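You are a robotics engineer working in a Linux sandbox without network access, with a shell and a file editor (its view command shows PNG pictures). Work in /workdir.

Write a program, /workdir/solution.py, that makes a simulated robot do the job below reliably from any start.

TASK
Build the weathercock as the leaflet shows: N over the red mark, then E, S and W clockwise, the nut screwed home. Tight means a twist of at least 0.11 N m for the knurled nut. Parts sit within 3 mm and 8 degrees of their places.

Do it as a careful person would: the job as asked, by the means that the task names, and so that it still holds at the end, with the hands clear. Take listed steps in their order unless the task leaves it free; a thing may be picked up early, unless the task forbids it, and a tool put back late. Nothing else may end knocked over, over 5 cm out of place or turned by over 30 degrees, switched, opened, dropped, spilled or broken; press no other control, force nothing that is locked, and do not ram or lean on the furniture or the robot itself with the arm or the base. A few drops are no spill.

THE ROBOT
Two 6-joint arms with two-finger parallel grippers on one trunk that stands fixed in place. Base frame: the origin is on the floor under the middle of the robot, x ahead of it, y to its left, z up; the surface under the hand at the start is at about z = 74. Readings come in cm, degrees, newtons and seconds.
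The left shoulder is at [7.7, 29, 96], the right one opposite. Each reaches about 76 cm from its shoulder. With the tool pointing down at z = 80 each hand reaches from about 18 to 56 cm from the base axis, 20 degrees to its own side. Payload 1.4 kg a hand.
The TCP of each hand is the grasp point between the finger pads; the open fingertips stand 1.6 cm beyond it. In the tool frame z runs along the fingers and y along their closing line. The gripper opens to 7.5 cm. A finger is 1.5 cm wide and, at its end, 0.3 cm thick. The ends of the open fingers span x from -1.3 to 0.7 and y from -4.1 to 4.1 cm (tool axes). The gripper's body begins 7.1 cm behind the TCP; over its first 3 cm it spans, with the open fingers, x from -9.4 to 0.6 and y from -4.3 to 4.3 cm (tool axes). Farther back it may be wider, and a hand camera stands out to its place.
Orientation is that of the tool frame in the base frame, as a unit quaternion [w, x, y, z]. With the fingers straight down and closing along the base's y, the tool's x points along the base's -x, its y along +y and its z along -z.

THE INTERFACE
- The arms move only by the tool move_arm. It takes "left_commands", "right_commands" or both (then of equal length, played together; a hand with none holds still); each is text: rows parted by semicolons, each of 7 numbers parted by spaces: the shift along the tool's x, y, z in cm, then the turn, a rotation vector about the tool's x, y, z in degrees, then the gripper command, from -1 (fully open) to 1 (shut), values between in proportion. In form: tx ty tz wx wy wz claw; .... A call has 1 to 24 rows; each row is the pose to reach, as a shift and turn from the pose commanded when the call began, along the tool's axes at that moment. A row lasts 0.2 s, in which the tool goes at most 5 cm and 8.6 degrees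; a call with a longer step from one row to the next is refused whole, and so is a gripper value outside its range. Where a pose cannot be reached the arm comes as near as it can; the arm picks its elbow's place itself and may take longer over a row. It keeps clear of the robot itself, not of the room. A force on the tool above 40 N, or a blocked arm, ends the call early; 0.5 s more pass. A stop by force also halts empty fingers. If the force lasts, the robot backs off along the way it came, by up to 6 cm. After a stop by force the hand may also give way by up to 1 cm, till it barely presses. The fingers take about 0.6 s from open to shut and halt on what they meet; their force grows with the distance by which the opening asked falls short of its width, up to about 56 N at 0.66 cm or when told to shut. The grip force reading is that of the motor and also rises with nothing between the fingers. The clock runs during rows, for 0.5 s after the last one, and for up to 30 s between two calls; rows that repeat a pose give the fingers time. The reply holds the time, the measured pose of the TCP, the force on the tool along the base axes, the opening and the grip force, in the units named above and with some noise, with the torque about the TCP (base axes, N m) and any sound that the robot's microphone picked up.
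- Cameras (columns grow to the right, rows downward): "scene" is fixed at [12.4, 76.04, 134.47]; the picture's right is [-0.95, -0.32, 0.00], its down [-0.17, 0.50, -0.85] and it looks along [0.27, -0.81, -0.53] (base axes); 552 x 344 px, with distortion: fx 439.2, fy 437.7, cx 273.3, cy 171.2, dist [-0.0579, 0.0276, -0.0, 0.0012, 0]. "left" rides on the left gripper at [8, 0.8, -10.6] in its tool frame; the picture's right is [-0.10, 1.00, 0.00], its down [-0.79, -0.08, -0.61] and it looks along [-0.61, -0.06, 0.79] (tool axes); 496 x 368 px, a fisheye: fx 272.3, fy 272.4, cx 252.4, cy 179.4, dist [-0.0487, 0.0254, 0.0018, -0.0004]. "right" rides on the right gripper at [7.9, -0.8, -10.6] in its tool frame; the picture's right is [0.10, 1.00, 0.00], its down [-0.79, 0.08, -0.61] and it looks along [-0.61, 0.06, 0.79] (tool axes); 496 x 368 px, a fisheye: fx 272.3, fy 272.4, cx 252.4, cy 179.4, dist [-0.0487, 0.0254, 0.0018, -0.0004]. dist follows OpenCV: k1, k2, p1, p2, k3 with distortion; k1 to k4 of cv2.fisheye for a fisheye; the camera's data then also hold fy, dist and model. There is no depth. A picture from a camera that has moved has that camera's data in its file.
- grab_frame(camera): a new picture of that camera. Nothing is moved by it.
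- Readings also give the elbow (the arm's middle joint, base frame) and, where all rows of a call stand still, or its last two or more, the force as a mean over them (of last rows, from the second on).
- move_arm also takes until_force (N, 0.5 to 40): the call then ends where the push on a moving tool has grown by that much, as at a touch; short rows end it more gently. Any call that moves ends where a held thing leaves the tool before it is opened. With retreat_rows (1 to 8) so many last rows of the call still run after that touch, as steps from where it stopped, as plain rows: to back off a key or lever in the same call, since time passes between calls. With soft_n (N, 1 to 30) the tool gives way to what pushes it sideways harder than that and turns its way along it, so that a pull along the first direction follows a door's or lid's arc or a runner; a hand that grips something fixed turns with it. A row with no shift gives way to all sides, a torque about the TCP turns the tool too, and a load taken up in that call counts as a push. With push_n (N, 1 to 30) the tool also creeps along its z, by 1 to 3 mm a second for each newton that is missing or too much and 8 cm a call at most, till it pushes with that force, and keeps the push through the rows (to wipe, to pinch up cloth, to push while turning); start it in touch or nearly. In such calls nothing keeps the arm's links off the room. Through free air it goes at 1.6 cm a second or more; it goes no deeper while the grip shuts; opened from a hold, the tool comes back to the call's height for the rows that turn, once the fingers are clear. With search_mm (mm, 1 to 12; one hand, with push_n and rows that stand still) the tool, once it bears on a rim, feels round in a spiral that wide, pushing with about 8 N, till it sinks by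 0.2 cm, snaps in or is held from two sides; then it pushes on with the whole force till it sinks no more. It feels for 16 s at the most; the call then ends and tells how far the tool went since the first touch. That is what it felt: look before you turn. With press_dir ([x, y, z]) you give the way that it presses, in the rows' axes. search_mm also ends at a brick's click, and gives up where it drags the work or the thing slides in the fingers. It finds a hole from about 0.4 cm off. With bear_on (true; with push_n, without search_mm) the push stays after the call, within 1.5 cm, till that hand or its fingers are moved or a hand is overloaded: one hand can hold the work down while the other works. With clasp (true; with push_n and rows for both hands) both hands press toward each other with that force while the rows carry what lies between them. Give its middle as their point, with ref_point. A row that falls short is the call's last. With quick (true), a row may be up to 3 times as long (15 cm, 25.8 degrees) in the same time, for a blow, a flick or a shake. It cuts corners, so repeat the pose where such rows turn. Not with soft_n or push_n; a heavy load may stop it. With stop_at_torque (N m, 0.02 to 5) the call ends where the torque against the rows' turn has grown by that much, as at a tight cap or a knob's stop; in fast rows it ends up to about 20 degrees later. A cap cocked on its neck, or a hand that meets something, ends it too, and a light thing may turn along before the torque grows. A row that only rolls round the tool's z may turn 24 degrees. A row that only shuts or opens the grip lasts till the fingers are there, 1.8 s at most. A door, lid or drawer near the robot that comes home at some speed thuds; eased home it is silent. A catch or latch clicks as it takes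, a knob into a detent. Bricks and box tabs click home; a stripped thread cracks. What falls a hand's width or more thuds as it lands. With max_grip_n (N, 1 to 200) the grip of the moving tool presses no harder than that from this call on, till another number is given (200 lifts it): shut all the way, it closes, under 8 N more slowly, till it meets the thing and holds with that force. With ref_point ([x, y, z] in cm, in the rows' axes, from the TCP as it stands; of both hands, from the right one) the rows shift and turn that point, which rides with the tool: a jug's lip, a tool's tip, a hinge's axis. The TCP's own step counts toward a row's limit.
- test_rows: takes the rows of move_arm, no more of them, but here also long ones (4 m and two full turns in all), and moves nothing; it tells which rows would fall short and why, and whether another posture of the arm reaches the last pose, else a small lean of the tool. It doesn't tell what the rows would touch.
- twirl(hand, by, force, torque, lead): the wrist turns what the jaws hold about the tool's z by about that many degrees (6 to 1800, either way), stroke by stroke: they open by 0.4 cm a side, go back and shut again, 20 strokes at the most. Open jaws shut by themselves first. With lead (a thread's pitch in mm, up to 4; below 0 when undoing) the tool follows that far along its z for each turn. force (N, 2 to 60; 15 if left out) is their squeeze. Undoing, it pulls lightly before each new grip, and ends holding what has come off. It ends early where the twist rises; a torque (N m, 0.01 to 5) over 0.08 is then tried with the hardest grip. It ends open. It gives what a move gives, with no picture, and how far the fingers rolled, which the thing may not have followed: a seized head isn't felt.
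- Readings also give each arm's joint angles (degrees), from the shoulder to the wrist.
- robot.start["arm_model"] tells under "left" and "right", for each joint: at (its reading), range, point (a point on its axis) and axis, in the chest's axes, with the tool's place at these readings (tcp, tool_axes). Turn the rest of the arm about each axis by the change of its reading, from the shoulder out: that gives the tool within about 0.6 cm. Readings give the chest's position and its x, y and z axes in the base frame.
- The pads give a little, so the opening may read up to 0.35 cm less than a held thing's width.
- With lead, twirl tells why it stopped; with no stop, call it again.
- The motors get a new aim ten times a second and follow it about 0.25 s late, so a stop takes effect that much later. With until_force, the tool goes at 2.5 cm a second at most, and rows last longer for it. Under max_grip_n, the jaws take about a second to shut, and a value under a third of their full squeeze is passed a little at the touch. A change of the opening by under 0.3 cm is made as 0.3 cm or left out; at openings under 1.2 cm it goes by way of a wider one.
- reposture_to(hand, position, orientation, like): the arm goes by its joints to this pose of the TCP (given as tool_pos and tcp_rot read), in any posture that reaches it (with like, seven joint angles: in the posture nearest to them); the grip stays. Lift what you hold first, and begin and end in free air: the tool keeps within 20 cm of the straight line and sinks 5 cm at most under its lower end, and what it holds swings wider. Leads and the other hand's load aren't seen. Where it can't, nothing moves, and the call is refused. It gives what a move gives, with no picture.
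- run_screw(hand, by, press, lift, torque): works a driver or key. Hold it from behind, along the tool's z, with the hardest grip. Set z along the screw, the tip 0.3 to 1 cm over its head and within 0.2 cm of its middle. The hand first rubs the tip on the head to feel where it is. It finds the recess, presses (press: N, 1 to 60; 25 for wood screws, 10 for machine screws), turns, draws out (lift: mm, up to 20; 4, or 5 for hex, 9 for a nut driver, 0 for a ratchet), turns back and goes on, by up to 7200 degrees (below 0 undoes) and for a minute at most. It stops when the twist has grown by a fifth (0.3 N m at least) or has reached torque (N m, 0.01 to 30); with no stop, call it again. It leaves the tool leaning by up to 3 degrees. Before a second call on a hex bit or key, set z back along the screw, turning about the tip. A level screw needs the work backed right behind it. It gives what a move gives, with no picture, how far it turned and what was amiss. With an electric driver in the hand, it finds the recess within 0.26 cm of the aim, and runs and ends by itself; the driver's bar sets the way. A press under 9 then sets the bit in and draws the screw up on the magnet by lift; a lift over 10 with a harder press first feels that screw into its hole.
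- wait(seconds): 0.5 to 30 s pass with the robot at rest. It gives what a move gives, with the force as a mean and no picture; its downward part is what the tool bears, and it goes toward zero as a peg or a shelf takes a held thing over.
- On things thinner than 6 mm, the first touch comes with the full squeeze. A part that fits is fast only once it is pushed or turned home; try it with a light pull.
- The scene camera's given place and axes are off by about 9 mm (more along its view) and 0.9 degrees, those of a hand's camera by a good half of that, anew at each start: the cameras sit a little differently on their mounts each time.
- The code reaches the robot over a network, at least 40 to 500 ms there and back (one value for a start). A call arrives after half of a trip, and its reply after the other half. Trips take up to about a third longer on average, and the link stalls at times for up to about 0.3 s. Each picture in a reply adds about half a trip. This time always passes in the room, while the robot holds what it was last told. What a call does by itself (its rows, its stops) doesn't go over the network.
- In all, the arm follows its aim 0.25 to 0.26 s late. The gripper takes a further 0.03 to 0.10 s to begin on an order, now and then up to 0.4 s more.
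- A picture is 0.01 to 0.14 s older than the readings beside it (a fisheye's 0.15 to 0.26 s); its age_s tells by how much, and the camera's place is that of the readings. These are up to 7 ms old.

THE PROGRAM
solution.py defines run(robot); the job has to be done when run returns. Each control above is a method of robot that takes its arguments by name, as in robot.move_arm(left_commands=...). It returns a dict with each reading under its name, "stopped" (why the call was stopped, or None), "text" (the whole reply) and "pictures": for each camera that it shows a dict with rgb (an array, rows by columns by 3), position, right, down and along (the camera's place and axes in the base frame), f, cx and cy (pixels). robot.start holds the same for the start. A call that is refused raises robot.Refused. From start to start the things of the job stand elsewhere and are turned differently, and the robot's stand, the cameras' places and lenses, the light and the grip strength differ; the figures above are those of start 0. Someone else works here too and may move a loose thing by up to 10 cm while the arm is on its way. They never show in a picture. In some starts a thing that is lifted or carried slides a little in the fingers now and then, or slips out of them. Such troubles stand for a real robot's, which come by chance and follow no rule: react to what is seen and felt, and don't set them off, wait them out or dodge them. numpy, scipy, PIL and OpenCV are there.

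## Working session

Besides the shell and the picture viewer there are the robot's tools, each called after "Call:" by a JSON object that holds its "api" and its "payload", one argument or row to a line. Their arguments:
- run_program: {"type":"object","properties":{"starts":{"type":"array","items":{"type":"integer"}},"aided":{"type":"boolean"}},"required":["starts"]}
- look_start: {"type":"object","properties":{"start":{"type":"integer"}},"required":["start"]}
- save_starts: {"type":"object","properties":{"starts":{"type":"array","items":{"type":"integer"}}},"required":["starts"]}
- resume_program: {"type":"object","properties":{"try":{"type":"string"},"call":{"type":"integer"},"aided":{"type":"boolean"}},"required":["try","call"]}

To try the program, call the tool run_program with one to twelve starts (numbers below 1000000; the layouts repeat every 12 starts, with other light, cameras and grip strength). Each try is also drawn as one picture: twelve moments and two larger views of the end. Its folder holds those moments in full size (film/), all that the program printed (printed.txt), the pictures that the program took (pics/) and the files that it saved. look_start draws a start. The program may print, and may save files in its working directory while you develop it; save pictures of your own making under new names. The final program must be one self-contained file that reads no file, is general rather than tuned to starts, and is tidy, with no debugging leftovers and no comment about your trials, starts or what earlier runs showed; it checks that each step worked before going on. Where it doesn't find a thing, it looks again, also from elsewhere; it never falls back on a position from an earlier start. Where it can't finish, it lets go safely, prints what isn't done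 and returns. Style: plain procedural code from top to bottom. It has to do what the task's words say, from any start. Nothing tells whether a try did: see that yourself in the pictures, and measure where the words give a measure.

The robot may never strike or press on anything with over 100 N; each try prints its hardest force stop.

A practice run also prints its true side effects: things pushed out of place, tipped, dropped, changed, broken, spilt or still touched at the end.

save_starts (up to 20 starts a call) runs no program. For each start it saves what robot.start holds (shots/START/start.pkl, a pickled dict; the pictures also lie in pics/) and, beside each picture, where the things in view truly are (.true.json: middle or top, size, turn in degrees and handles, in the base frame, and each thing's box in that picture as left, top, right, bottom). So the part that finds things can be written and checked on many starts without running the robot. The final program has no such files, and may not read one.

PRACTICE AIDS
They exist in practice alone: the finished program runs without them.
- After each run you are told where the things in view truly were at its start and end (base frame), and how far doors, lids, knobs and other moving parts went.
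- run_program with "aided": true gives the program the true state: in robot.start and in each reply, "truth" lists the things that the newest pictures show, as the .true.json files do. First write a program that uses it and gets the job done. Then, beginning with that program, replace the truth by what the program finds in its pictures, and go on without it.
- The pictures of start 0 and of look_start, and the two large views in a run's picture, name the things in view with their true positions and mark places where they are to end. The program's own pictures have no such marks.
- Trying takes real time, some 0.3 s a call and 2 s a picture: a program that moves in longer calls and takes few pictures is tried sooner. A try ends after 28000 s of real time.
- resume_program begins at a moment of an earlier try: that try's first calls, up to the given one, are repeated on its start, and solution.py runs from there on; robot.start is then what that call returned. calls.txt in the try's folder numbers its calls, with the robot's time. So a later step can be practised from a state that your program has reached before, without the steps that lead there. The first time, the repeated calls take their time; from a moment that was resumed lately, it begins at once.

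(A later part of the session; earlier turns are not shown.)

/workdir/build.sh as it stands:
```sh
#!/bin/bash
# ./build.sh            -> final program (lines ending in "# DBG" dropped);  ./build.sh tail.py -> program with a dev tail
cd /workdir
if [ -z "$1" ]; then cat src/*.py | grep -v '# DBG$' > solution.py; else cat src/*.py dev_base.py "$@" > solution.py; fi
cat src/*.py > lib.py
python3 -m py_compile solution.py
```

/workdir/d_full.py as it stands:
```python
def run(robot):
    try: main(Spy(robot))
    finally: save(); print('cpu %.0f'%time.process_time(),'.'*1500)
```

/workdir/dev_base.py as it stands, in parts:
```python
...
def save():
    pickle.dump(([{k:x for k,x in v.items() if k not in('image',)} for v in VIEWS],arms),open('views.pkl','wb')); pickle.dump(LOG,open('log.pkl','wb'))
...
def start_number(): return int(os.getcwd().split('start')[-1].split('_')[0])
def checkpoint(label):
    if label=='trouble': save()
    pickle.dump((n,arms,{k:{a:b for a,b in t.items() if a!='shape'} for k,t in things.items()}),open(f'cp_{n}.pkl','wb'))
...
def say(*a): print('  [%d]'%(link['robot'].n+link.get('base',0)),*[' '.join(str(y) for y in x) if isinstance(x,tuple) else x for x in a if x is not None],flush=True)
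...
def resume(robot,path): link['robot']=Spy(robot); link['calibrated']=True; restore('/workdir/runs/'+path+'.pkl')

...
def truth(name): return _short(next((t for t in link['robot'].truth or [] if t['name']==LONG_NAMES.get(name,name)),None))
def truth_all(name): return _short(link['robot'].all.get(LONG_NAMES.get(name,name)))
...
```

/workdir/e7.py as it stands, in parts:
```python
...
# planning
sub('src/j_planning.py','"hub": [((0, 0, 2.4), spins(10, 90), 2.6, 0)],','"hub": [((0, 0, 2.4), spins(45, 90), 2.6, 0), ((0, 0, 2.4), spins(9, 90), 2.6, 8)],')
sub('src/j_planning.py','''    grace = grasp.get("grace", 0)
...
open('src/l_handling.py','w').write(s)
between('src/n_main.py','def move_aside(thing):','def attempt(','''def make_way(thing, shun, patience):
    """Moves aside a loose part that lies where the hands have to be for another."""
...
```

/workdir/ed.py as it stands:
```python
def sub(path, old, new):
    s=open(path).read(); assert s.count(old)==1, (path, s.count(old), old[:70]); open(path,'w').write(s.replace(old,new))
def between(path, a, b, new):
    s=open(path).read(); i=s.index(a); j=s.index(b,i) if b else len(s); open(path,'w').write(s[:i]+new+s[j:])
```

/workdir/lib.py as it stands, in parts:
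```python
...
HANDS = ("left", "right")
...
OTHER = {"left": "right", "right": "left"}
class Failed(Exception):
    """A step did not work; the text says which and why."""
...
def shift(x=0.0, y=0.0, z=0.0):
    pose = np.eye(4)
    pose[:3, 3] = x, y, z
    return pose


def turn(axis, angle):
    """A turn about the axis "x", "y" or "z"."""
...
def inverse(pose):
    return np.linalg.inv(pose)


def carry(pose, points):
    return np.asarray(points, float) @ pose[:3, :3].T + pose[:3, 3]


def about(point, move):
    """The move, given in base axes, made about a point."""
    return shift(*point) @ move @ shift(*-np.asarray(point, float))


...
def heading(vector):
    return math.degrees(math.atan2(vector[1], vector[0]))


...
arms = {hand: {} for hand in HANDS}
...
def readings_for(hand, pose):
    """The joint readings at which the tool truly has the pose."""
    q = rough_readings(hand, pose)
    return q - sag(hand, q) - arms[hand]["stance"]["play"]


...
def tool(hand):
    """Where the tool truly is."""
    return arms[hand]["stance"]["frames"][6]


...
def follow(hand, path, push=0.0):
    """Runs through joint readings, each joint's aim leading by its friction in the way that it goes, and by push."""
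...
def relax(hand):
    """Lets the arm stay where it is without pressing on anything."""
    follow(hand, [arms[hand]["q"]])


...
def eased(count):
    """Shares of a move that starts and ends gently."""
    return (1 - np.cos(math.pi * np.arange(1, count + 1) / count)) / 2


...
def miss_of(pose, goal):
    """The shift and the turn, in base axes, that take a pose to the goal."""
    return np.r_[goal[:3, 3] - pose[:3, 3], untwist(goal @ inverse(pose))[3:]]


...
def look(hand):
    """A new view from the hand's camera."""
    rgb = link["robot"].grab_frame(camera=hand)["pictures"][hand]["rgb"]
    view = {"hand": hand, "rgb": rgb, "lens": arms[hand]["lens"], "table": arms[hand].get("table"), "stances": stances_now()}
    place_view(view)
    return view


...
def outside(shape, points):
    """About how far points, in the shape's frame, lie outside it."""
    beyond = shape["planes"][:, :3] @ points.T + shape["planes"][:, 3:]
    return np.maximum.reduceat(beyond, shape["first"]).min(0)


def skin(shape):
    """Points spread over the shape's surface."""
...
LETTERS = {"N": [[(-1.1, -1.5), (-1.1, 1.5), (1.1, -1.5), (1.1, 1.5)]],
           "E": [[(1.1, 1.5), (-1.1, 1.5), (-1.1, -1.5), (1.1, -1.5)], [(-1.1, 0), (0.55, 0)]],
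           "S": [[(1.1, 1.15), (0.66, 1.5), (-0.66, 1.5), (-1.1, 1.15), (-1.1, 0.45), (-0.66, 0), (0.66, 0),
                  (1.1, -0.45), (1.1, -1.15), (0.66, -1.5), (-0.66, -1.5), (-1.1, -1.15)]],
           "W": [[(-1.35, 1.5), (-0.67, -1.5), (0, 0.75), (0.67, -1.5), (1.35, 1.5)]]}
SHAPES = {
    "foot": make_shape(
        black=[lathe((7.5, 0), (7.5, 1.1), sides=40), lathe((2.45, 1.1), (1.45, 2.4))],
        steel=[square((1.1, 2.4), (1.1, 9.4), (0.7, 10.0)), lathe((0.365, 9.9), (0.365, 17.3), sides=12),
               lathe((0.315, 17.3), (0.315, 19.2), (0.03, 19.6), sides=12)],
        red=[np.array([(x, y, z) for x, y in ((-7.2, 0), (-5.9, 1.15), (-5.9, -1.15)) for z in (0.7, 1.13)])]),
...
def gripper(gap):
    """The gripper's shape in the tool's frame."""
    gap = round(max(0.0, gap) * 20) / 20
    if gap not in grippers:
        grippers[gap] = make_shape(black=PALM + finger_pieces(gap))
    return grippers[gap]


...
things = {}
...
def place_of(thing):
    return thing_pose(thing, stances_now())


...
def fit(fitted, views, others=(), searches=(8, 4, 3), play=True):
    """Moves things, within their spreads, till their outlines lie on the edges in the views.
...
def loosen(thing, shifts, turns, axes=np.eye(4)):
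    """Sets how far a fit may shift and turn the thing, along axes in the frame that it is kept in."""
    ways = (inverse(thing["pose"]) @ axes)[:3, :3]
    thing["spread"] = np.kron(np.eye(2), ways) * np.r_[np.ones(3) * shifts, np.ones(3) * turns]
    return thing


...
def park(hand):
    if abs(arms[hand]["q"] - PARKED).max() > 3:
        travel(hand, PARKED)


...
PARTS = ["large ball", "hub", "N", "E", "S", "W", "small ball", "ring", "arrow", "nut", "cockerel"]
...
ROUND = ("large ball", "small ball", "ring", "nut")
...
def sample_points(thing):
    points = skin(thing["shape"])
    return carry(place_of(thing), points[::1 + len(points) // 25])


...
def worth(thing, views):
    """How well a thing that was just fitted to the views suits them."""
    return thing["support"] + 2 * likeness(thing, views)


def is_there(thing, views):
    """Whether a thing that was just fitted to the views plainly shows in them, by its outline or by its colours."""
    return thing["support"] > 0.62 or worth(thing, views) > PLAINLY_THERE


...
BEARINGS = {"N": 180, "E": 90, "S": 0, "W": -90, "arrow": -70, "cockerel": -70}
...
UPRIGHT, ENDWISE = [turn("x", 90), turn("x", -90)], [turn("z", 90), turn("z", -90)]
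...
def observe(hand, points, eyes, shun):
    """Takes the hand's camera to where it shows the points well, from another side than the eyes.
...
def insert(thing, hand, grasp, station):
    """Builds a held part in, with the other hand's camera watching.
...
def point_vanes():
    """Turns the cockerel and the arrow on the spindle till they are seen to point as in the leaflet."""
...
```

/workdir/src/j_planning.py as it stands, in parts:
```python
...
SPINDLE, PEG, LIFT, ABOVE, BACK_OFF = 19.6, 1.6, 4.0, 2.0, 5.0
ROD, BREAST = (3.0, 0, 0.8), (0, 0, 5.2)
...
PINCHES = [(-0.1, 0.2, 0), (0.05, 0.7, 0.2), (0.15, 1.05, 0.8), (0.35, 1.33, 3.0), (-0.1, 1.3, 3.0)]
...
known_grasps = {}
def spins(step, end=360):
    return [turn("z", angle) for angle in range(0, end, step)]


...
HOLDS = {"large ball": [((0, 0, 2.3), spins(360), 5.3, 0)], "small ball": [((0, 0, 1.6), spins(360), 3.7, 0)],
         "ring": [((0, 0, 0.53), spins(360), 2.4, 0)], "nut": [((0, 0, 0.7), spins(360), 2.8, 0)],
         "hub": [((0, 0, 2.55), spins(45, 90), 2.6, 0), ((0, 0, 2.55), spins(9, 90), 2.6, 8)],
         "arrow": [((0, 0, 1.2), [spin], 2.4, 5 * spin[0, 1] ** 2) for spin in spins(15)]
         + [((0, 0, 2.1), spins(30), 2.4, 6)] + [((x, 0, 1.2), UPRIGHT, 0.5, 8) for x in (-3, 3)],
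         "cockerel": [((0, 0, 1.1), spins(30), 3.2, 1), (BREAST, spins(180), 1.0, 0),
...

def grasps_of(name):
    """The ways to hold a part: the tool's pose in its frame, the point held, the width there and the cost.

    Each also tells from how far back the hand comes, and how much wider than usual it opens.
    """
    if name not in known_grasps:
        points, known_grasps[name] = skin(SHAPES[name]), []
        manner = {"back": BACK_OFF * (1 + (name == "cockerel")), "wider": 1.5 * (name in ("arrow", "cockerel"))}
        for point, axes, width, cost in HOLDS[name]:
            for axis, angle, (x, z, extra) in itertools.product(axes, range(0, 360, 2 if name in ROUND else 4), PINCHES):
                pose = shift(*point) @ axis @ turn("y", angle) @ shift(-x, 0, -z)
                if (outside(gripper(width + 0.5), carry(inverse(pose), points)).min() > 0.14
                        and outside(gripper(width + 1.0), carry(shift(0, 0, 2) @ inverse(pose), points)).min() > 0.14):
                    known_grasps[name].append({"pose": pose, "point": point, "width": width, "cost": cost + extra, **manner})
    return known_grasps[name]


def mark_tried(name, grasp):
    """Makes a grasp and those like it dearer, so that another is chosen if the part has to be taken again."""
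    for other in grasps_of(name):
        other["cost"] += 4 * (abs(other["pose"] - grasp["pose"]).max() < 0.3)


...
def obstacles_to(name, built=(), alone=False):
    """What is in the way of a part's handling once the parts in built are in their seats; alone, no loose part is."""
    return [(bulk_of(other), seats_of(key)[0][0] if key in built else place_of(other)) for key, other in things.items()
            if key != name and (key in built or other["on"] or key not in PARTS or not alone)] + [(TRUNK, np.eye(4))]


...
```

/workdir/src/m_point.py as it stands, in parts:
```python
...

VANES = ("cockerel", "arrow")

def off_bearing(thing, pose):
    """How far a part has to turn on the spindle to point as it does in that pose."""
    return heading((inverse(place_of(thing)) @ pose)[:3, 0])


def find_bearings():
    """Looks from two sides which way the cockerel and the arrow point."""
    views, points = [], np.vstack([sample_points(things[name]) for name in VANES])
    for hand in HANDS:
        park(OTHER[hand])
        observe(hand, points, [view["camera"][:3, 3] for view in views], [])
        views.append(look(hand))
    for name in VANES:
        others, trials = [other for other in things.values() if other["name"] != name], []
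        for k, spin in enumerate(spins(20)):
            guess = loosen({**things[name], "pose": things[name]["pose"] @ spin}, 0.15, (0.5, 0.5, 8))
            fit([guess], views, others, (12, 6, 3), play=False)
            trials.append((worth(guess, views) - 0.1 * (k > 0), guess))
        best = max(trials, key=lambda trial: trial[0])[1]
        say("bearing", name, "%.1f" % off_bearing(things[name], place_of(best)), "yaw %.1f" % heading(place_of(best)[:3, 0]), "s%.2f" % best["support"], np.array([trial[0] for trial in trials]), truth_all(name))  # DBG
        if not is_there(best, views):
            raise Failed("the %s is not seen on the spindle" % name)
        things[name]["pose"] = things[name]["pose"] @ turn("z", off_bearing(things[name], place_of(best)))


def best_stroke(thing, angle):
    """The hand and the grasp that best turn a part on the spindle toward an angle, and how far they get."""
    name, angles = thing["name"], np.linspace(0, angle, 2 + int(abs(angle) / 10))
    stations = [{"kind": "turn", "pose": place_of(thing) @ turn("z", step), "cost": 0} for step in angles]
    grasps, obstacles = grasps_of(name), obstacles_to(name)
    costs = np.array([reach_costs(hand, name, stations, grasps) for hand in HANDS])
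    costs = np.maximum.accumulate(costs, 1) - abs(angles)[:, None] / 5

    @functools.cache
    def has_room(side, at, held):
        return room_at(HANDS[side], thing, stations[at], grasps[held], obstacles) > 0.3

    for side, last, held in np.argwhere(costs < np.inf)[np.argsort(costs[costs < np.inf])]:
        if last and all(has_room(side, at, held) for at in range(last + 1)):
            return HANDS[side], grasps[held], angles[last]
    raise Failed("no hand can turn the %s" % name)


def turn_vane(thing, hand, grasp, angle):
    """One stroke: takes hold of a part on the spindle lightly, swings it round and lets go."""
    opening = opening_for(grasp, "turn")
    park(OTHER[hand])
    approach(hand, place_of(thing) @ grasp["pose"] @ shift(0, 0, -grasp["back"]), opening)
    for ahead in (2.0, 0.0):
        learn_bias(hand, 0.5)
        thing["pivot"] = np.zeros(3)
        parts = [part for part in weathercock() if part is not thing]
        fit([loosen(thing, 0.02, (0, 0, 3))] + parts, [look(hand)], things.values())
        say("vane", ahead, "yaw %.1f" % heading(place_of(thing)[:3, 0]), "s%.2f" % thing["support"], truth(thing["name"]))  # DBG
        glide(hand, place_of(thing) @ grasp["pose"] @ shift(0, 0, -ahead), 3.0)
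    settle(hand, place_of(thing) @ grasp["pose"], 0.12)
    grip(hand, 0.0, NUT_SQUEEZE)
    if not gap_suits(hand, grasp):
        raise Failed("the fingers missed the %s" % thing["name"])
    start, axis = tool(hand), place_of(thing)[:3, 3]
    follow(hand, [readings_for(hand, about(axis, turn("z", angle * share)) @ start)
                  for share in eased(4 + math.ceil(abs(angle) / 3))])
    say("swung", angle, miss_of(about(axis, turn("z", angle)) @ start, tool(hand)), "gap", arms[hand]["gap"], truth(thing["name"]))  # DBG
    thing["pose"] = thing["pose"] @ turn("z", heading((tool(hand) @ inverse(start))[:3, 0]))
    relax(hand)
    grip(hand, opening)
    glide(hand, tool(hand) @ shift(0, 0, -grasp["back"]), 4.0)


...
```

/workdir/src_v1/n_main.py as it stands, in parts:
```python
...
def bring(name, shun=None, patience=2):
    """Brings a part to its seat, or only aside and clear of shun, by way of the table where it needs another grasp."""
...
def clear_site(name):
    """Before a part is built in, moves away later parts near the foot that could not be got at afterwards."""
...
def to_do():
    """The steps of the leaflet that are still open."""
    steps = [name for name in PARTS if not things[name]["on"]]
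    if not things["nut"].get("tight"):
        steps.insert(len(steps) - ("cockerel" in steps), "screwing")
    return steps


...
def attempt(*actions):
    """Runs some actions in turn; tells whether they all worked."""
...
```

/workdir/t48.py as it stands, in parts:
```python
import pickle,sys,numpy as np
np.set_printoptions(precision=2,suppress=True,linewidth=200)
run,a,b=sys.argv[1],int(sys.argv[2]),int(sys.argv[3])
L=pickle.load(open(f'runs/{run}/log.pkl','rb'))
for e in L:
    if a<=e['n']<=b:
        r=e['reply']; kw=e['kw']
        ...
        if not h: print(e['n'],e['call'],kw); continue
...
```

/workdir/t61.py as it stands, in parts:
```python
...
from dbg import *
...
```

```bash
cd /workdir && python - <<'EOF'
from ed import *
between('src/j_planning.py','def grasps_of(name):','def mark_tried','''def grasps_by(name, holds):
    """The grasps that some holds allow: the tool's pose in the part's frame, the point held, the width there and the cost.

    Each also tells from how far back the hand comes, and how much wider than usual it opens.
    """
    points, grasps = skin(SHAPES[name]), []
    manner = {"back": BACK_OFF * (1 + (name == "cockerel")), "wider": 1.5 * (name in ("arrow", "cockerel"))}
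    for point, axes, width, cost in holds:
        for axis, angle, (x, z, extra) in itertools.product(axes, range(0, 360, 2 if name in ROUND else 4), PINCHES):
            pose = shift(*point) @ axis @ turn("y", angle) @ shift(-x, 0, -z)
            if (outside(gripper(width + 0.5), carry(inverse(pose), points)).min() > 0.14
                    and outside(gripper(width + 1.0), carry(shift(0, 0, 2) @ inverse(pose), points)).min() > 0.14):
                grasps.append({"pose": pose, "point": point, "width": width, "cost": cost + extra, **manner})
    return grasps


def grasps_of(name):
    """The ways to hold a part for carrying it."""
    if name not in known_grasps:
        known_grasps[name] = grasps_by(name, HOLDS[name])
    return known_grasps[name]


''')
sub('src/m_point.py','VANES = ("cockerel", "arrow")','''# The parts that swing on the spindle, and the holds for turning them, well away from the nut.
VANES = {"cockerel": [(BREAST, spins(180), 1.0, 0)], "arrow": [((x, 0, 1.2), spins(180), 0.5, 0) for x in (-4.5, 4.5, 6)]}''')
sub('src/m_point.py','grasps_of(name), obstacles_to(name)','grasps_by(name, VANES[name]), obstacles_to(name)')
EOF
./build.sh d_full.py; (timeout 550 python t61.py cockerel 0 "[0,5,7,10]" > v/c.txt 2>&1 & timeout 550 python t61.py arrow 0 "[0,5,7,10]" > v/r.txt 2>&1; wait); cat v/c.txt; echo; cat v/r.txt
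```

```text
L0 180 l seat t68 az-72 p5.2 c0.0 r33 e64 -19 | r seat t64 az89 p5.2 c0.0 r17 e42 -114 | l seat t68 az-25 p5.2 c0.0 r39 e77 -47 5s
L0 -74 r seat t64 az34 p5.2 c0.0 r45 e89 55 | l seat t68 az-91 p5.2 c0.0 r21 e37 18 3s
L0 62 l seat t68 az-10 p5.2 c0.0 r36 e71 -62 2s
L0 -7 l seat t64 az-79 p5.2 c0.0 r27 e50 7 2s
L5 180 FAILED at -180 1s
L5 -148 l seat t64 az-40 p5.2 c0.0 r41 e79 79 | r seat t92 az39 p5.2 c0.0 r32 e67 49 | FAILED at 20 5s
L5 128 r seat t88 az55 p5.2 c0.0 r30 e61 -59 | l seat t64 az-4 p5.2 c0.0 r43 e84 -69 3s
L5 -7 FAILED at 7 1s
L7 180 l seat t68 az-71 p5.2 c0.0 r32 e66 -19 | r seat t68 az90 p5.2 c0.0 r18 e35 -114 | l seat t60 az-24 p5.2 c0.0 r37 e72 -47 5s
L7 -40 r seat t64 az68 p5.2 c0.0 r33 e63 16 | FAILED at 24 3s
L7 103 r seat t68 az32 p5.2 c0.0 r42 e83 -56 | l seat t60 az-25 p5.2 c0.0 r37 e72 -47 4s
L7 7 l seat t60 az-64 p5.2 c0.0 r32 e61 -7 2s
L10 180 l seat t64 az-69 p5.2 c0.0 r35 e67 -19 | r seat t72 az92 p5.2 c0.0 r16 e42 -114 | l seat t60 az-22 p5.2 c0.0 r39 e76 -47 5s
L10 -85 r seat t72 az26 p5.2 c0.0 r44 e87 66 | l seat t64 az-88 p5.2 c0.0 r22 e39 19 3s
L10 142 r seat t64 az73 p5.2 c0.0 r31 e59 -95 | l seat t60 az-21 p5.2 c0.0 r39 e76 -47 4s
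L10 7 l seat t60 az-62 p5.2 c0.0 r35 e67 -7 2s

L0 180 l seat t60 az-72 p6.0 c0.0 r39 e79 -19 | r seat t60 az89 p-4.5 c0.2 r19 e54 -123 | l seat t68 az-34 p-4.5 c0.0 r50 e101 -38 3s
L0 -74 r seat t52 az34 p6.0 c0.0 r51 e101 55 | l seat t68 az-91 p-4.5 c0.0 r19 e57 18 2s
L0 62 l seat t68 az-10 p-4.5 c0.0 r45 e92 -62 1s
L0 -7 l seat t60 az-79 p-4.5 c0.0 r34 e68 7 1s
L5 180 l seat t64 az-72 p4.5 c0.0 r20 e63 -9 | FAILED at -171 1s
L5 -148 l seat t64 az-40 p4.5 c0.2 r48 e101 89 | r seat t76 az48 p6.0 c0.0 r39 e81 39 | FAILED at 20 2s
L5 128 r seat t72 az55 p-4.5 c0.0 r34 e70 -59 | l seat t64 az-4 p-4.5 c0.2 r51 e106 -69 2s
L5 -7 l seat t60 az-79 p-4.5 c0.0 r21 e41 7 1s
L7 180 l seat t60 az-71 p6.0 c0.0 r33 e79 -19 | r seat t60 az90 p-4.5 c0.0 r23 e44 -114 | l seat t68 az-24 p-4.5 c0.0 r52 e105 -47 2s
L7 -40 r seat t60 az68 p4.5 c0.0 r38 e79 24 | l seat t64 az-87 p-4.5 c0.2 r19 e54 16 1s
L7 103 l seat t68 az32 p-4.5 c0.0 r16 e33 -103 1s
L7 7 l seat t60 az-64 p-4.5 c0.0 r41 e84 -7 1s
L10 180 l seat t60 az-69 p6.0 c0.0 r35 e85 -19 | r seat t60 az92 p-4.5 c0.0 r23 e42 -114 | l seat t68 az-22 p-4.5 c0.0 r50 e108 -47 2s
L10 -85 r seat t60 az26 p4.5 c0.0 r48 e96 66 | l seat t64 az-88 p-4.5 c0.2 r19 e57 19 1s
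L10 142 r seat t60 az73 p-4.5 c0.0 r37 e76 -95 | l seat t68 az-21 p-4.5 c0.0 r50 e108 -47 2s
L10 7 l seat t60 az-62 p-4.5 c0.0 r43 e89 -7 1s
```

```bash
cd /workdir && python - <<'EOF'
from ed import *
between('src/m_point.py','# The parts that swing','\n\n\ndef off_bearing','''# The parts that swing on the spindle, and the holds for turning them, clear of the nut.
VANES = {"cockerel": [(BREAST, spins(180), 1.0, 0), ((0, 0, 1.1), spins(30), 3.2, 6)],
         "arrow": [((x, 0, 1.2), axes, 0.5, cost) for x in (-4.2, 4.2) for axes, cost in ((spins(180), 0), (UPRIGHT, 6))]}''')
EOF
./build.sh d_full.py; (timeout 550 python t61.py cockerel 1 "range(12)" > v/c.txt 2>&1 & timeout 550 python t61.py arrow 1 "range(12)" > v/r.txt 2>&1; wait); cat v/c.txt | sed 's/ seat//g'; echo; cat v/r.txt | sed 's/ seat//g'
```

```text
L0 180 l t72 az18 p1.1 c6.8 r18 e52 -114 | l t68 az-6 p5.2 c0.0 r35 e68 -66 17s
L0 -89 l t72 az-71 p1.1 c6.8 r38 e78 89 6s
L0 144 r t72 az72 p5.2 c0.0 r24 e80 -106 | l t68 az-34 p5.2 c0.0 r40 e78 -38 11s
L0 -7 l t64 az-79 p5.2 c0.0 r27 e50 7 6s
L1 180 l t68 az-68 p5.2 c0.0 r36 e71 95 | l t72 az-63 p1.1 c6.8 r41 e86 85 12s
L1 -36 r t84 az16 p1.1 c6.8 r36 e101 36 6s
L1 67 l t64 az-1 p5.2 c0.0 r36 e70 -67 6s
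L1 -7 l t60 az-75 p5.2 c0.0 r28 e51 7 6s
L2 180 l t72 az20 p1.1 c6.8 r18 e66 -114 | l t64 az-3 p5.2 c0.0 r38 e73 -66 12s
L2 -99 l t72 az-79 p1.1 c6.8 r25 e74 99 6s
L2 129 r t64 az60 p5.2 c0.0 r38 e73 -80 | l t64 az-20 p5.2 c0.0 r41 e80 -50 12s
L2 -7 l t60 az-77 p5.2 c0.0 r29 e53 7 6s
L3 180 l t68 az22 p1.1 c9.0 r23 e65 -114 | l t60 az-2 p5.2 c0.0 r36 e70 -66 12s
L3 -84 l t72 az-62 p1.1 c6.8 r39 e90 84 6s
L3 33 l t60 az-35 p5.2 c0.0 r40 e78 -33 6s
L3 -7 l t60 az-75 p5.2 c0.0 r30 e56 7 6s
L4 180 l t68 az23 p1.1 c9.0 r17 e44 -114 | l t64 az-1 p5.2 c0.0 r33 e63 -66 11s
L4 -60 r t84 az-7 p1.1 c6.8 r29 e95 60 6s
L4 95 r t68 az27 p5.2 c0.0 r45 e88 -57 | l t68 az-29 p5.2 c0.0 r41 e80 -38 11s
L4 7 l t68 az-60 p5.2 c0.0 r37 e73 -7 5s
L5 180 l t68 az18 p1.1 c9.0 r40 e86 -95 | l t64 az13 p5.2 c0.0 r40 e77 -85 11s
L5 -55 l t80 az-38 p1.1 c6.0 r41 e103 55 6s
L5 66 l t64 az-6 p5.2 c0.0 r43 e84 -66 6s
L5 -7 l t80 az11 p1.1 c6.0 r44 e100 7 6s
L6 180 l t68 az19 p1.1 c9.0 r31 e91 -104 | l t56 az5 p5.2 c0.0 r41 e79 -76 12s
L6 -96 r t68 az14 p5.2 c0.0 r30 e57 76 | r t80 az0 p1.1 c6.0 r30 e66 19 11s
L6 46 l t56 az-25 p5.2 c0.0 r44 e86 -46 6s
L6 -7 l t56 az-78 p5.2 c0.0 r29 e53 7 6s
L7 180 l t72 az19 p1.1 c6.8 r23 e66 -104 | l t60 az5 p5.2 c0.0 r31 e58 -76 12s
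L7 -126 r t68 az-17 p5.2 c0.0 r27 e54 106 | l t68 az-91 p5.2 c0.0 r16 e33 19 12s
L7 61 l t60 az-10 p5.2 c0.0 r35 e68 -61 6s
L7 -7 l t60 az-78 p5.2 c0.0 r25 e45 7 6s
L8 180 l t72 az19 p1.1 c6.8 r20 e65 -104 | l t64 az5 p5.2 c0.0 r33 e64 -76 12s
L8 -60 l t72 az-41 p1.1 c6.8 r48 e95 60 6s
L8 64 l t64 az-7 p5.2 c0.0 r38 e73 -64 6s
L8 -7 l t60 az-78 p5.2 c0.0 r26 e48 7 6s
L9 180 l t72 az21 p1.1 c6.8 r27 e92 -104 | l t56 az6 p5.2 c0.0 r40 e76 -76 12s
L9 -32 r t88 az18 p1.1 c6.2 r39 e82 32 6s
L9 145 r t76 az76 p5.2 c0.0 r29 e57 -87 | l t56 az-11 p5.2 c0.0 r43 e82 -58 12s
L9 -7 l t60 az-76 p5.2 c0.0 r27 e55 7 6s
L10 180 l t68 az21 p1.1 c9.0 r23 e63 -114 | l t60 az-3 p5.2 c0.0 r36 e68 -66 12s
L10 -63 l t72 az-42 p1.1 c6.8 r49 e98 63 6s
L10 95 l t64 az26 p5.2 c0.0 r22 e39 -95 6s
L10 7 l t60 az-62 p5.2 c0.0 r35 e67 -7 6s
L11 180 l t68 az19 p1.1 c9.0 r33 e92 -104 | l t52 az5 p5.2 c0.0 r39 e74 -76 12s
L11 -131 r t88 az9 p1.1 c6.8 r34 e80 75 | l t76 az-37 p1.1 c6.2 r42 e113 56 12s
L11 146 r t72 az76 p5.2 c0.0 r29 e56 -88 | l t52 az-12 p5.2 c0.0 r41 e79 -59 12s
L11 -7 l t56 az-78 p5.2 c0.0 r27 e52 7 6s

L0 180 l t68 az-72 p4.2 c0.2 r35 e85 -19 | r t64 az89 p-4.2 c0.2 r15 e56 -123 | l t68 az-34 p-4.2 c0.2 r50 e101 -38 4s
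L0 -89 r t60 az19 p4.2 c0.0 r51 e106 69 | l t68 az-92 p-4.2 c0.2 r18 e54 20 2s
L0 144 r t64 az72 p-4.2 c0.0 r26 e87 -106 | l t68 az-34 p-4.2 c0.2 r50 e101 -38 2s
L0 -7 l t64 az-79 p-4.2 c0.0 r31 e72 7 1s
L1 180 l t68 az-68 p4.2 c0.2 r35 e89 95 | r t64 az27 p4.2 c0.0 r49 e99 66 | l t68 az-87 p-4.2 c0.2 r18 e61 19 3s
L1 -36 r t64 az76 p4.2 c0.0 r31 e75 18 | l t68 az-86 p-4.2 c0.2 r19 e63 18 2s
L1 67 l t68 az-1 p-4.2 c0.2 r39 e95 -67 1s
L1 -7 l t64 az-75 p-4.2 c0.0 r31 e77 7 1s
L2 180 l t68 az-70 p4.2 c0.2 r33 e90 -19 | r t60 az91 p-4.2 c0.2 r20 e46 -114 | l t68 az-22 p-4.2 c0.2 r51 e107 -47 3s
L2 -99 r t60 az11 p4.2 c0.0 r46 e93 79 | l t68 az-90 p-4.2 c0.2 r17 e59 20 2s
L2 129 r t64 az60 p-4.2 c0.0 r44 e94 -90 | l t68 az-30 p-4.2 c0.2 r50 e108 -40 2s
L2 -7 l t64 az-77 p-4.2 c0.0 r30 e78 7 1s
L3 180 l t68 az-68 p4.2 c0.2 r31 e93 -19 | r t64 az93 p-4.2 c0.0 r19 e46 -114 | l t68 az-21 p-4.2 c0.2 r48 e110 -47 3s
L3 -84 r t60 az28 p4.2 c0.0 r47 e95 65 | l t68 az-87 p-4.2 c0.2 r15 e64 19 2s
L3 33 l t68 az-35 p-4.2 c0.2 r48 e110 -33 1s
L3 -7 l t64 az-75 p-4.2 c0.0 r27 e80 7 1s
L4 180 l t68 az-67 p4.2 c0.2 r39 e88 -28 | r t64 az84 p-4.2 c0.2 r21 e63 -114 | l t68 az-29 p-4.2 c0.2 r51 e102 -38 3s
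L4 -60 r t60 az53 p4.2 c0.0 r47 e94 40 | l t68 az-87 p-4.2 c0.2 r21 e61 20 1s
L4 95 l t68 az27 p-4.2 c0.2 r12 e36 -95 1s
L4 7 l t64 az-60 p-4.2 c0.0 r44 e89 -7 1s
L5 180 r t90 az30 p-4.2 c6.8 r20 e79 -38 | r t76 az70 p-4.2 c0.2 r31 e64 -76 | l t68 az-6 p-4.2 c0.2 r47 e110 -66 4s
L5 -55 r t76 az52 p4.2 c0.0 r36 e74 37 | r t90 az-9 p4.2 c6.0 r21 e67 18 2s
L5 66 l t68 az-6 p-4.2 c0.2 r47 e110 -66 1s
L5 -7 l t60 az-79 p-4.2 c0.2 r21 e40 7 1s
L6 180 l t68 az-71 p4.2 c0.2 r20 e91 -19 | r t64 az90 p-4.2 c0.0 r24 e47 -104 | l t68 az-14 p-4.2 c0.2 r37 e121 -57 3s
L6 -96 r t72 az14 p4.2 c0.0 r41 e84 86 | l t60 az-80 p-4.2 c0.2 r22 e69 10 2s
L6 46 l t68 az-25 p-4.2 c0.2 r36 e121 -46 1s
L6 -7 l t60 az-78 p-4.2 c0.2 r23 e74 7 1s
L7 180 l t68 az-71 p4.2 c0.2 r29 e85 -19 | r t60 az90 p-4.2 c0.2 r23 e43 -114 | l t68 az-24 p-4.2 c0.2 r52 e105 -47 3s
L7 -126 r t60 az-17 p4.2 c0.0 r30 e63 106 | l t68 az-91 p-4.2 c0.2 r13 e50 19 2s
L7 61 l t68 az-10 p-4.2 c0.2 r49 e100 -61 1s
L7 -7 l t64 az-78 p-4.2 c0.0 r25 e71 7 1s
L8 180 l t68 az-71 p4.2 c0.2 r32 e87 -19 | r t60 az90 p-4.2 c0.2 r24 e46 -114 | l t68 az-24 p-4.2 c0.2 r52 e105 -47 3s
L8 -60 r t60 az49 p4.2 c0.0 r47 e94 40 | l t68 az-91 p-4.2 c0.2 r16 e53 20 1s
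L8 64 l t68 az-7 p-4.2 c0.2 r47 e98 -64 1s
L8 -7 l t64 az-78 p-4.2 c0.0 r28 e74 7 1s
L9 180 l t60 az-69 p4.2 c0.2 r28 e82 -9 | l t48 az-79^ p4.2 c0.0 r13 e69 -9 | r t68 az92 p-4.2 c0.2 r22 e43 -104 | l t68 az-12 p-4.2 c0.2 r39 e118 -57 4s
L9 -32 r t68 az78 p4.2 c0.0 r33 e66 16 | l t68 az-85 p-4.2 c0.2 r13 e51 16 2s
L9 145 r t64 az76 p-4.2 c0.0 r32 e64 -87 | l t68 az-11 p-4.2 c0.2 r40 e118 -58 2s
L9 -7 l t60 az-76 p-4.2 c0.2 r24 e71 7 1s
L10 180 l t68 az-69 p4.2 c0.2 r31 e91 -19 | r t64 az92 p-4.2 c0.0 r21 e47 -114 | l t68 az-22 p-4.2 c0.2 r50 e108 -47 3s
L10 -63 r t60 az48 p4.2 c0.0 r47 e93 45 | l t68 az-87 p-4.2 c0.2 r16 e63 18 2s
L10 95 l t68 az26 p-4.2 c0.2 r17 e61 -95 2s
L10 7 l t64 az-62 p-4.2 c0.0 r41 e93 -7 1s
L11 180 l t60 az-71 p4.2 c0.2 r25 e83 -9 | r t72 az100 p-4.2 c0.2 r14 e30 -114 | l t68 az-14 p-4.2 c0.2 r36 e121 -57 4s
L11 -131 l t60 az-21 p4.2 c0.0 r44 e113 65 | r t72 az44 p4.2 c0.0 r45 e93 56 | l t60 az-80 p-4.2 c0.2 r20 e68 9 3s
L11 146 r t64 az76 p-4.2 c0.0 r34 e68 -88 | l t68 az-12 p-4.2 c0.2 r37 e121 -59 2s
L11 -7 l t60 az-78 p-4.2 c0.2 r21 e73 7 1s
```

```bash
cd /workdir && python - <<'EOF'
from ed import *
between('src/m_point.py','def find_bearings():','def best_stroke','''def likeliest_turn(thing, views):
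    """A copy of a part on the spindle, turned as suits the views best."""
    others, trials = [other for other in things.values() if other is not thing], []
    for k, spin in enumerate(spins(20)):
        guess = loosen({**thing, "pose": thing["pose"] @ spin}, 0.15, (0.5, 0.5, 8))
        fit([guess], views, others, (12, 6, 3), play=False)
        trials.append((worth(guess, views) - 0.1 * (k > 0), guess))
    best = max(trials, key=lambda trial: trial[0])[1]  # DBG
    say("bearing", thing["name"], "%.1f" % off_bearing(thing, place_of(best)), "yaw %.1f" % heading(place_of(best)[:3, 0]), "s%.2f" % best["support"], np.array([trial[0] for trial in trials]), truth_all(thing["name"]))  # DBG
    return max(trials, key=lambda trial: trial[0])[1]


def find_bearings():
    """Looks which way the cockerel and the arrow point, from two sides or, if in doubt, from more."""
    views, vanes = [], [things[name] for name in VANES]
    for _ in range(3):
        for hand in HANDS:
            park(OTHER[hand])
            observe(hand, np.vstack([sample_points(vane) for vane in vanes]), [view["camera"][:3, 3] for view in views], [])
            views.append(look(hand))
        guesses = [likeliest_turn(vane, views) for vane in vanes]
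        if all(is_there(guess, views) for guess in guesses):
            for vane, guess in zip(vanes, guesses):
                vane["pose"] = vane["pose"] @ turn("z", off_bearing(vane, place_of(guess)))
            return
    raise Failed("the cockerel and the arrow are not both seen on the spindle")


''')
between('src/m_point.py','    follow(hand, [readings_for(hand, about(axis','    relax(hand)\n','''    try:
        follow(hand, [readings_for(hand, about(axis, turn("z", angle * share)) @ start)
                      for share in eased(4 + math.ceil(abs(angle) / 3))])
    finally:
        thing["pose"] = thing["pose"] @ turn("z", heading((tool(hand) @ inverse(start))[:3, 0]))
    say("swung", angle, miss_of(about(axis, turn("z", angle)) @ start, tool(hand)), "gap", arms[hand]["gap"], truth(thing["name"]))  # DBG
''')
sub('src/n_main.py','''        steps.insert(len(steps) - ("cockerel" in steps), "screwing")
    return steps
''','''        steps.insert(len(steps) - ("cockerel" in steps), "screwing")
    return steps + ["pointing"] * (not things["cockerel"].get("pointed"))
''')
EOF
grep -n -A16 "^def build" src/n_main.py; for s in 60 65 66 70; do echo $s $(grep CHECKPOINT runs/034_start$s/printed.txt | tail -1) $(tail -1 runs/034_start$s/calls.txt); done
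```

```text
118:def build():
119-    """Does the open steps in the leaflet's order, in which the four arms are one step."""
120-    while to_do():
121-        step = to_do()[0]
122-        if step == "screwing":
123-            screw_home()
124-            checkpoint(step)  # DBG
125-            continue
126-        for name in order_of_arms() if step in LETTERS else [step]:
127-            if name != PARTS[0]:
128-                clear_site(name)
129-            bring(name)
130-
131-
132-def attempt(*actions):
133-    """Runs some actions in turn; tells whether they all worked."""
134-    try:
60 CHECKPOINT cockerel 1215 cpu 380 rss 203/290 1217 2951.4 s move_arm
65 CHECKPOINT cockerel 929 cpu 243 rss 227/289 931 2136.5 s move_arm
66 CHECKPOINT cockerel 1023 cpu 279 rss 199/289 1025 2368.2 s move_arm
70 CHECKPOINT cockerel 886 cpu 228 rss 191/289 888 2199.3 s move_arm
```

```bash
cd /workdir && python - <<'EOF'
from ed import *
between('src/n_main.py','''            checkpoint(step)  # DBG''','\n\ndef attempt','''            checkpoint(step)  # DBG
        elif step == "pointing":
            point_vanes()
        else:
            for name in order_of_arms() if step in LETTERS else [step]:
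                if name != PARTS[0]:
                    clear_site(name)
                bring(name)
''')
EOF
cat > d_pt.py <<'EOF'
CPS={65:929,66:1023,70:886,60:1215}
def run(robot):
    s=start_number(); resume(robot, '034_start%d/cp_%d'%(s,CPS[s]))
    try:
        for arrow,cock in {65:((110,130),(-70,-70)),70:((-130,-150),(-70,-70),(-78,-62),(-70,-70)),66:((20,110),(-70,-70)),60:((110,-105),(-70,-70))}[s]:
            BEARINGS.update(arrow=arrow,cockerel=cock); things['cockerel']['pointed']=False; print('== to',arrow,cock)
            if not attempt(build): attempt(free_hands); break
            print(truth_all('foot'),truth_all('nut'),truth_all('N'))
        for hand in HANDS:
            attempt(lambda: park(hand))
        print(to_do())
    finally: save(); print('.'*1500)
EOF
./build.sh d_pt.py; sed -n 116,136p src/n_main.py
```

```text
def build():
    """Does the open steps in the leaflet's order, in which the four arms are one step."""
    while to_do():
        step = to_do()[0]
        if step == "screwing":
            screw_home()
            checkpoint(step)  # DBG
        elif step == "pointing":
            point_vanes()
        else:
            for name in order_of_arms() if step in LETTERS else [step]:
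                if name != PARTS[0]:
                    clear_site(name)
                bring(name)


def attempt(*actions):
    """Runs some actions in turn; tells whether they all worked."""
    try:
```

Call:
{"api": "resume_program", "payload": {
  "try": "034_start65",
  "call": 929,
  "aided": true
}}

```text
start 65: the program ran to its end; ended at 2803 s after 217 calls; force stops 0; side effects: none; picture: runs/036_start65/film.png
truly, at the start (base frame, cm): large copper ball middle [35.7, 14.5, 76.3], turned 57.0 degrees; compass hub middle [44.2, 33.2, 75.5], turned 142.0 degrees; north arm middle [43.1, 47.5, 74.6], turned -69.0 degrees; east arm middle [69.2, 32.5, 74.6], turned 175.0 degrees; south arm middle [75.1, 42.6, 74.6], turned -157.0 degrees; west arm middle [59.1, 31.3, 74.6], turned 71.0 degrees; small copper ball middle [35.8, 3.5, 75.6], turned -87.0 degrees; bearing ring middle [49.5, 0.5, 74.4], turned 151.0 degrees; wind arrow middle [48.1, -24.2, 75.2], turned -161.0 degrees; copper cockerel middle [62.5, -1.7, 79.1], turned -129.0 degrees; knurled nut middle [43.9, -3.0, 74.6], turned 65.0 degrees; weathercock foot middle [59.0, 16.0, 83.8], turned -90.0 degrees
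truly, at the end (base frame, cm): large copper ball middle [58.9, 16.1, 78.7], turned -149.0 degrees; compass hub middle [59.0, 16.0, 82.5], turned 179.0 degrees; north arm middle [52.2, 16.1, 83.0], turned 179.0 degrees; east arm middle [59.0, 22.8, 83.0], turned 89.0 degrees; south arm middle [65.8, 15.9, 83.0], turned -1.0 degrees; west arm middle [58.8, 9.1, 83.1], turned -91.0 degrees; small copper ball middle [58.9, 16.0, 85.6], turned -14.0 degrees; bearing ring middle [59.0, 16.0, 87.6], turned 116.0 degrees; wind arrow middle [58.9, 16.0, 89.2], turned 107.0 degrees; copper cockerel middle [58.8, 16.6, 96.9], turned -73.0 degrees; knurled nut middle [58.9, 16.0, 91.2], turned 52.0 degrees
aw 105.2 s0.71 [ 1.86  0.62 -0.09  0.34  0.3  -0.06 -0.02 -0.04  0.48  1.56  0.66 -0.13  0.35  0.43 -0.17 -0.11  0.09  0.91] T[58.9, 16.0, 89.2] y108 t1
  [1108] vane 2.0 yaw -141.4 s0.68 T[59.4, 16.4, 96.9] y-141 t0
  [1110] vane 0.0 yaw -142.5 s0.68 T[59.4, 16.4, 96.9] y-141 t0
  [1115] swung 68.26422381175085 [-0.09 -0.13 -0.01 -0.07  0.03 -0.25] gap 3.15 T[58.8, 16.7, 96.9] y-74 t1
CHECKPOINT turned 1118 cpu 66 rss 112/118
  [1126] bearing cockerel -0.3 yaw -74.8 s0.65 [2.46 2.35 1.54 1.28 1.1  1.36 1.53 1.6  1.75 1.82 1.69 1.51 1.15 0.97 1.37 2.04 2.03 2.36] T[58.8, 16.6, 96.9] y-73 t0
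  [1126] bearing arrow -1.6 yaw 105.8 s0.69 [ 2.37  0.43 -0.02  0.17  0.61 -0.04 -0.16  0.64  0.63  1.4   0.82  0.    0.3   0.72  0.01 -0.13  0.92  0.62] T[58.9, 16.0, 89.2] y108 t1
  [1129] vane 2.0 yaw 106.1 s0.68 T[58.9, 16.0, 89.2] y108 t1
  [1131] vane 0.0 yaw 107.6 s0.68 T[58.9, 16.0, 89.2] y108 t1
Trouble: the fingers missed the arrow.
CHECKPOINT trouble 1136 cpu 72 rss 112/119
['pointing']
............................................................................................................................................................................................................................................................................................................................................................................................................................................................................................................................................................................................................................................................................................................................................................................................................................................................................................................................................................................................................................................................................................................................................................................................................................................................................................................................................................................................................................................................................................................................................................
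```

```bash
cd /workdir; grep -v "^\.\.\." runs/036_start65/printed.txt | sed 's/  */ /g' | cut -c1-230; python t48.py 036_start65 195 210 2>&1 | cut -c1-220
```

```text
== to 110 130
 [938] bearing cockerel -0.1 yaw -73.0 s0.68 [2.55 2.45 1.39 0.85 0.78 1.14 1.19 1.38 1.62 1.61 1.54 1.39 0.76 0.77 1.17 1.59 1.63 2.45] T[58.7, 16.5, 96.9] y-71 t0
 [938] bearing arrow 0.3 yaw -75.3 s0.79 [ 2.39 0.3 -0.05 0.07 0.03 0.21 -0.11 0.77 0.68 1.54 0.45 -0.07 -0.09 -0. 0.05 -0.2 0.51 0.5 ] T[59.0, 16.0, 89.2] y-74 t0
 [944] vane 2.0 yaw -70.5 s0.75 T[58.7, 16.5, 96.9] y-71 t0
 [946] vane 0.0 yaw -71.8 s0.59 T[58.7, 16.5, 96.9] y-71 t0
 [955] swung -89.77384254887104 [ 0.04 0.06 0.04 0.29 -0.5 0.24] gap 3.15 T[59.5, 16.1, 96.9] y-161 t1
CHECKPOINT turned 958 cpu 13 rss 108/114
 [965] bearing cockerel -0.3 yaw -161.7 s0.69 [2.54 2.06 2.08 2.08 1.38 1.11 1.31 1.54 1.76 1.87 1.76 1.8 1.77 1.14 0.97 1.03 1.95 2.45] T[59.5, 16.2, 96.9] y-161 t0
 [965] bearing arrow -0.1 yaw -75.3 s0.83 [2.49 0.52 0.08 0.08 0.11 0.53 0.12 0.12 0.28 1.69 0.49 0.15 0.08 0.24 0.96 0.21 0.29 0.11] T[59.0, 16.0, 89.2] y-74 t0
 [971] vane 2.0 yaw -161.7 s0.89 T[59.5, 16.2, 96.9] y-161 t0
 [973] vane 0.0 yaw -161.8 s0.82 T[59.5, 16.2, 96.9] y-161 t0
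 [977] swung -70.8386180723481 [ 0.04 0.1 -0. 0.1 -0.13 0.01] gap 0.99 T[59.4, 15.6, 96.9] y129 t1
CHECKPOINT turned 980 cpu 24 rss 108/117
 [989] bearing cockerel 0.8 yaw 128.2 s0.63 [2.52 2.42 1.85 1.55 1.82 1.86 1.82 1.41 1.61 1.66 1.66 1.4 1.19 1.49 1.63 1.64 1.68 2.41] T[59.3, 15.6, 96.9] y129 t0
 [989] bearing arrow 0.3 yaw -75.2 s0.67 [ 2.35 0.57 0. 0.48 0.69 -0.08 0.18 0.81 0.85 1.42 0.58 -0.01 0.21 0.68 -0.06 0.04 0.65 0.76] T[59.0, 16.0, 89.2] y-74 t0
 [993] vane 2.0 yaw -75.6 s0.89 T[59.0, 16.0, 89.2] y-74 t0
 [995] vane 0.0 yaw -75.6 s0.90 T[59.0, 16.0, 89.2] y-74 t0
 [1003] swung -49.248302093645115 [ 0.09 -0.15 -0.01 -0.27 0.09 -0.19] gap 0.55 T[59.0, 16.0, 89.2] y-123 t2
CHECKPOINT turned 1006 cpu 31 rss 109/118
 [1017] bearing cockerel 0.3 yaw 127.8 s0.66 [2.46 2.36 2.22 1.24 1.19 1.4 1.66 1.7 1.83 1.76 1.72 1.47 1.24 1.02 1.3 1.99 2.01 2.13] T[59.3, 15.6, 96.9] y129 t0
 [1017] bearing arrow 0.1 yaw -125.0 s0.80 [ 2.57 2.4 -0.05 -0.15 0.09 0.05 -0.19 -0.09 0.29 1.46 1.26 0.26 -0.05 0.2 0.09 -0.15 0.12 0.24] T[58.9, 16.0, 89.2] y-123 t0
 [1020] vane 2.0 yaw -124.5 s0.65 T[58.9, 16.0, 89.2] y-123 t0
 [1022] vane 0.0 yaw -124.6 s0.63 T[58.9, 16.0, 89.2] y-123 t0
 [1028] swung -59.18121130799897 [-0.03 -0.17 -0. -0.74 0.09 -0.36] gap 0.55 T[59.0, 16.0, 89.2] y177 t0
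CHECKPOINT turned 1031 cpu 36 rss 109/118
 [1042] bearing cockerel 0.5 yaw 127.6 s0.68 [2.44 2.18 2.1 1.8 1.2 1.17 1.55 1.6 1.8 1.76 1.74 1.6 1.2 1.16 1. 1.17 2.11 2.12] T[59.3, 15.6, 96.9] y129 t0
 [1042] bearing arrow -0.5 yaw 175.4 s0.85 [ 2.57 2.45 0.02 0.24 0.3 0.44 -0.11 0.04 1.31 1.69 1.6 0.04 0.2 0.27 0.38 0.03 0.18 2.47] T[59.0, 16.0, 89.2] y177 t0
 [1048] vane 2.0 yaw 175.8 s0.75 T[59.0, 16.0, 89.2] y177 t0
 [1050] vane 0.0 yaw 175.4 s0.83 T[59.0, 16.0, 89.2] y177 t0
 [1056] swung -69.2479256695511 [-0.01 0.02 0.06 0.09 -0.11 0.11] gap 0.53 T[58.9, 16.0, 89.2] y108 t1
CHECKPOINT turned 1059 cpu 41 rss 109/118
 [1066] bearing cockerel -1.9 yaw 126.0 s0.62 [2.5 2.4 2.08 1.13 1.29 1.59 1.75 1.7 1.66 1.7 1.6 1.38 1.26 1.32 1.6 1.97 1.98 2.4 ] T[59.3, 15.6, 96.9] y129 t0
 [1066] bearing arrow 0.1 yaw 106.4 s0.75 [ 2.58 1.13 0.07 -0.07 0.55 0.38 -0.02 -0.17 0.99 2.18 0.81 0.18 -0.03 0.68 0.58 -0.11 -0.05 1.48] T[58.9, 16.0, 89.2] y108 t1
T[58.9, 16.0, 83.8] y-90 t0 T[58.9, 16.0, 91.2] y52 t0 T[52.2, 16.1, 83.0] y180 t2
== to -70 -70
 [1077] bearing cockerel 1.1 yaw 127.1 s0.59 [2.47 2.37 1.26 1.17 1.42 1.69 1.7 1.64 1.62 1.62 1.59 1.29 0.99 1.35 1.5 1.55 1.62 2.11] T[59.3, 15.6, 96.9] y129 t0
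 [1077] bearing arrow -0.8 yaw 105.6 s0.67 [ 1.86 0.19 0.07 0.44 0.63 -0.08 0.11 -0.07 0.34 1.67 0.65 0.08 0.71 0.61 -0.16 0.1 -0.15 1.11] T[58.9, 16.0, 89.2] y108 t1
 [1083] vane 2.0 yaw 126.6 s0.82 T[59.3, 15.6, 96.9] y129 t0
 [1085] vane 0.0 yaw 126.7 s0.76 T[59.3, 15.6, 96.9] y129 t0
 [1092] swung 89.6477002198026 [-0.06 -0.01 -0.02 0.09 0.06 -0.1 ] gap 0.99 T[59.4, 16.4, 96.9] y-142 t1
CHECKPOINT turned 1095 cpu 55 rss 111/118
 [1102] bearing cockerel 1.9 yaw -141.9 s0.63 [2.5 2.4 2.15 1.35 1.7 1.75 1.82 1.28 1.47 1.51 1.52 1.43 1.43 1.6 1.91 1.91 1.74 2.4 ] T[59.4, 16.4, 96.9] y-141 t0
 [1102] bearing arrow -0.7 yaw 105.2 s0.71 [ 1.86 0.62 -0.09 0.34 0.3 -0.06 -0.02 -0.04 0.48 1.56 0.66 -0.13 0.35 0.43 -0.17 -0.11 0.09 0.91] T[58.9, 16.0, 89.2] y108 t1
 [1108] vane 2.0 yaw -141.4 s0.68 T[59.4, 16.4, 96.9] y-141 t0
 [1110] vane 0.0 yaw -142.5 s0.68 T[59.4, 16.4, 96.9] y-141 t0
 [1115] swung 68.26422381175085 [-0.09 -0.13 -0.01 -0.07 0.03 -0.25] gap 3.15 T[58.8, 16.7, 96.9] y-74 t1
CHECKPOINT turned 1118 cpu 66 rss 112/118
 [1126] bearing cockerel -0.3 yaw -74.8 s0.65 [2.46 2.35 1.54 1.28 1.1 1.36 1.53 1.6 1.75 1.82 1.69 1.51 1.15 0.97 1.37 2.04 2.03 2.36] T[58.8, 16.6, 96.9] y-73 t0
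 [1126] bearing arrow -1.6 yaw 105.8 s0.69 [ 2.37 0.43 -0.02 0.17 0.61 -0.04 -0.16 0.64 0.63 1.4 0.82 0. 0.3 0.72 0.01 -0.13 0.92 0.62] T[58.9, 16.0, 89.2] y108 t1
 [1129] vane 2.0 yaw 106.1 s0.68 T[58.9, 16.0, 89.2] y108 t1
 [1131] vane 0.0 yaw 107.6 s0.68 T[58.9, 16.0, 89.2] y108 t1
Trouble: the fingers missed the arrow.
CHECKPOINT trouble 1136 cpu 72 rss 112/119
['pointing']
195 right t 2750.2 rows 24 pos [56.14, -13.43, 101.26] gap 3.46 gf 0.1 F [-4.0, -0.4, -1.1] None {}
196 right t 2753.1 rows 11 pos [54.71, 7.1, 100.56] gap 3.46 gf 0.0 F [-4.4, -2.6, -1.3] None {}
197 grab_frame {'camera': 'right'}
198 right t 2763.4 rows 24 pos [54.32, 9.47, 97.78] gap 3.46 gf 0.0 F [1.9, 1.4, 1.9] None {}
199 right t 2768.7 rows 23 pos [52.97, 8.19, 92.3] gap 3.46 gf 0.0 F [-2.4, -1.3, 3.0] None {}
200 grab_frame {'camera': 'right'}
201 right t 2771.7 rows 9 pos [55.44, 10.34, 91.45] gap 3.46 gf 0.1 F [-3.3, -2.4, 2.5] None {}
202 grab_frame {'camera': 'right'}
203 right t 2774.2 rows 7 pos [57.35, 11.57, 91.7] gap 3.46 gf 0.0 F [-3.5, -2.5, 1.7] None {}
204 right t 2775.3 rows 2 pos [57.27, 11.67, 91.71] gap 3.46 gf 0.0 F [-3.6, -2.0, 1.6] None {}
205 right t 2776.4 rows 2 pos [57.24, 11.68, 91.72] gap 3.46 gf 0.0 F [-2.6, -1.6, 1.1] None {}
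206 right t 2777.5 rows 2 pos [57.37, 11.58, 91.77] gap 3.46 gf 0.0 F [-2.3, -2.1, 0.4] None {}
207 right t 2779.4 rows 3 pos [57.37, 11.62, 91.67] gap 2.3 gf 18.7 F [-4.2, -2.5, 1.8] None {}
208 left t 2780.6 rows 2 pos [27.56, 45.05, 101.71] gap 6.04 gf 0.0 F [1.5, 1.9, 0.2] None {}
209 right t 2781.7 rows 2 pos [57.34, 11.64, 91.65] gap 2.3 gf 18.8 F [-1.2, -1.1, 2.9] None {}
210 right t 2783.2 rows 3 pos [57.34, 11.64, 91.63] gap 3.9 gf 0.1 F [-3.8, -2.0, 1.9] None {}
```

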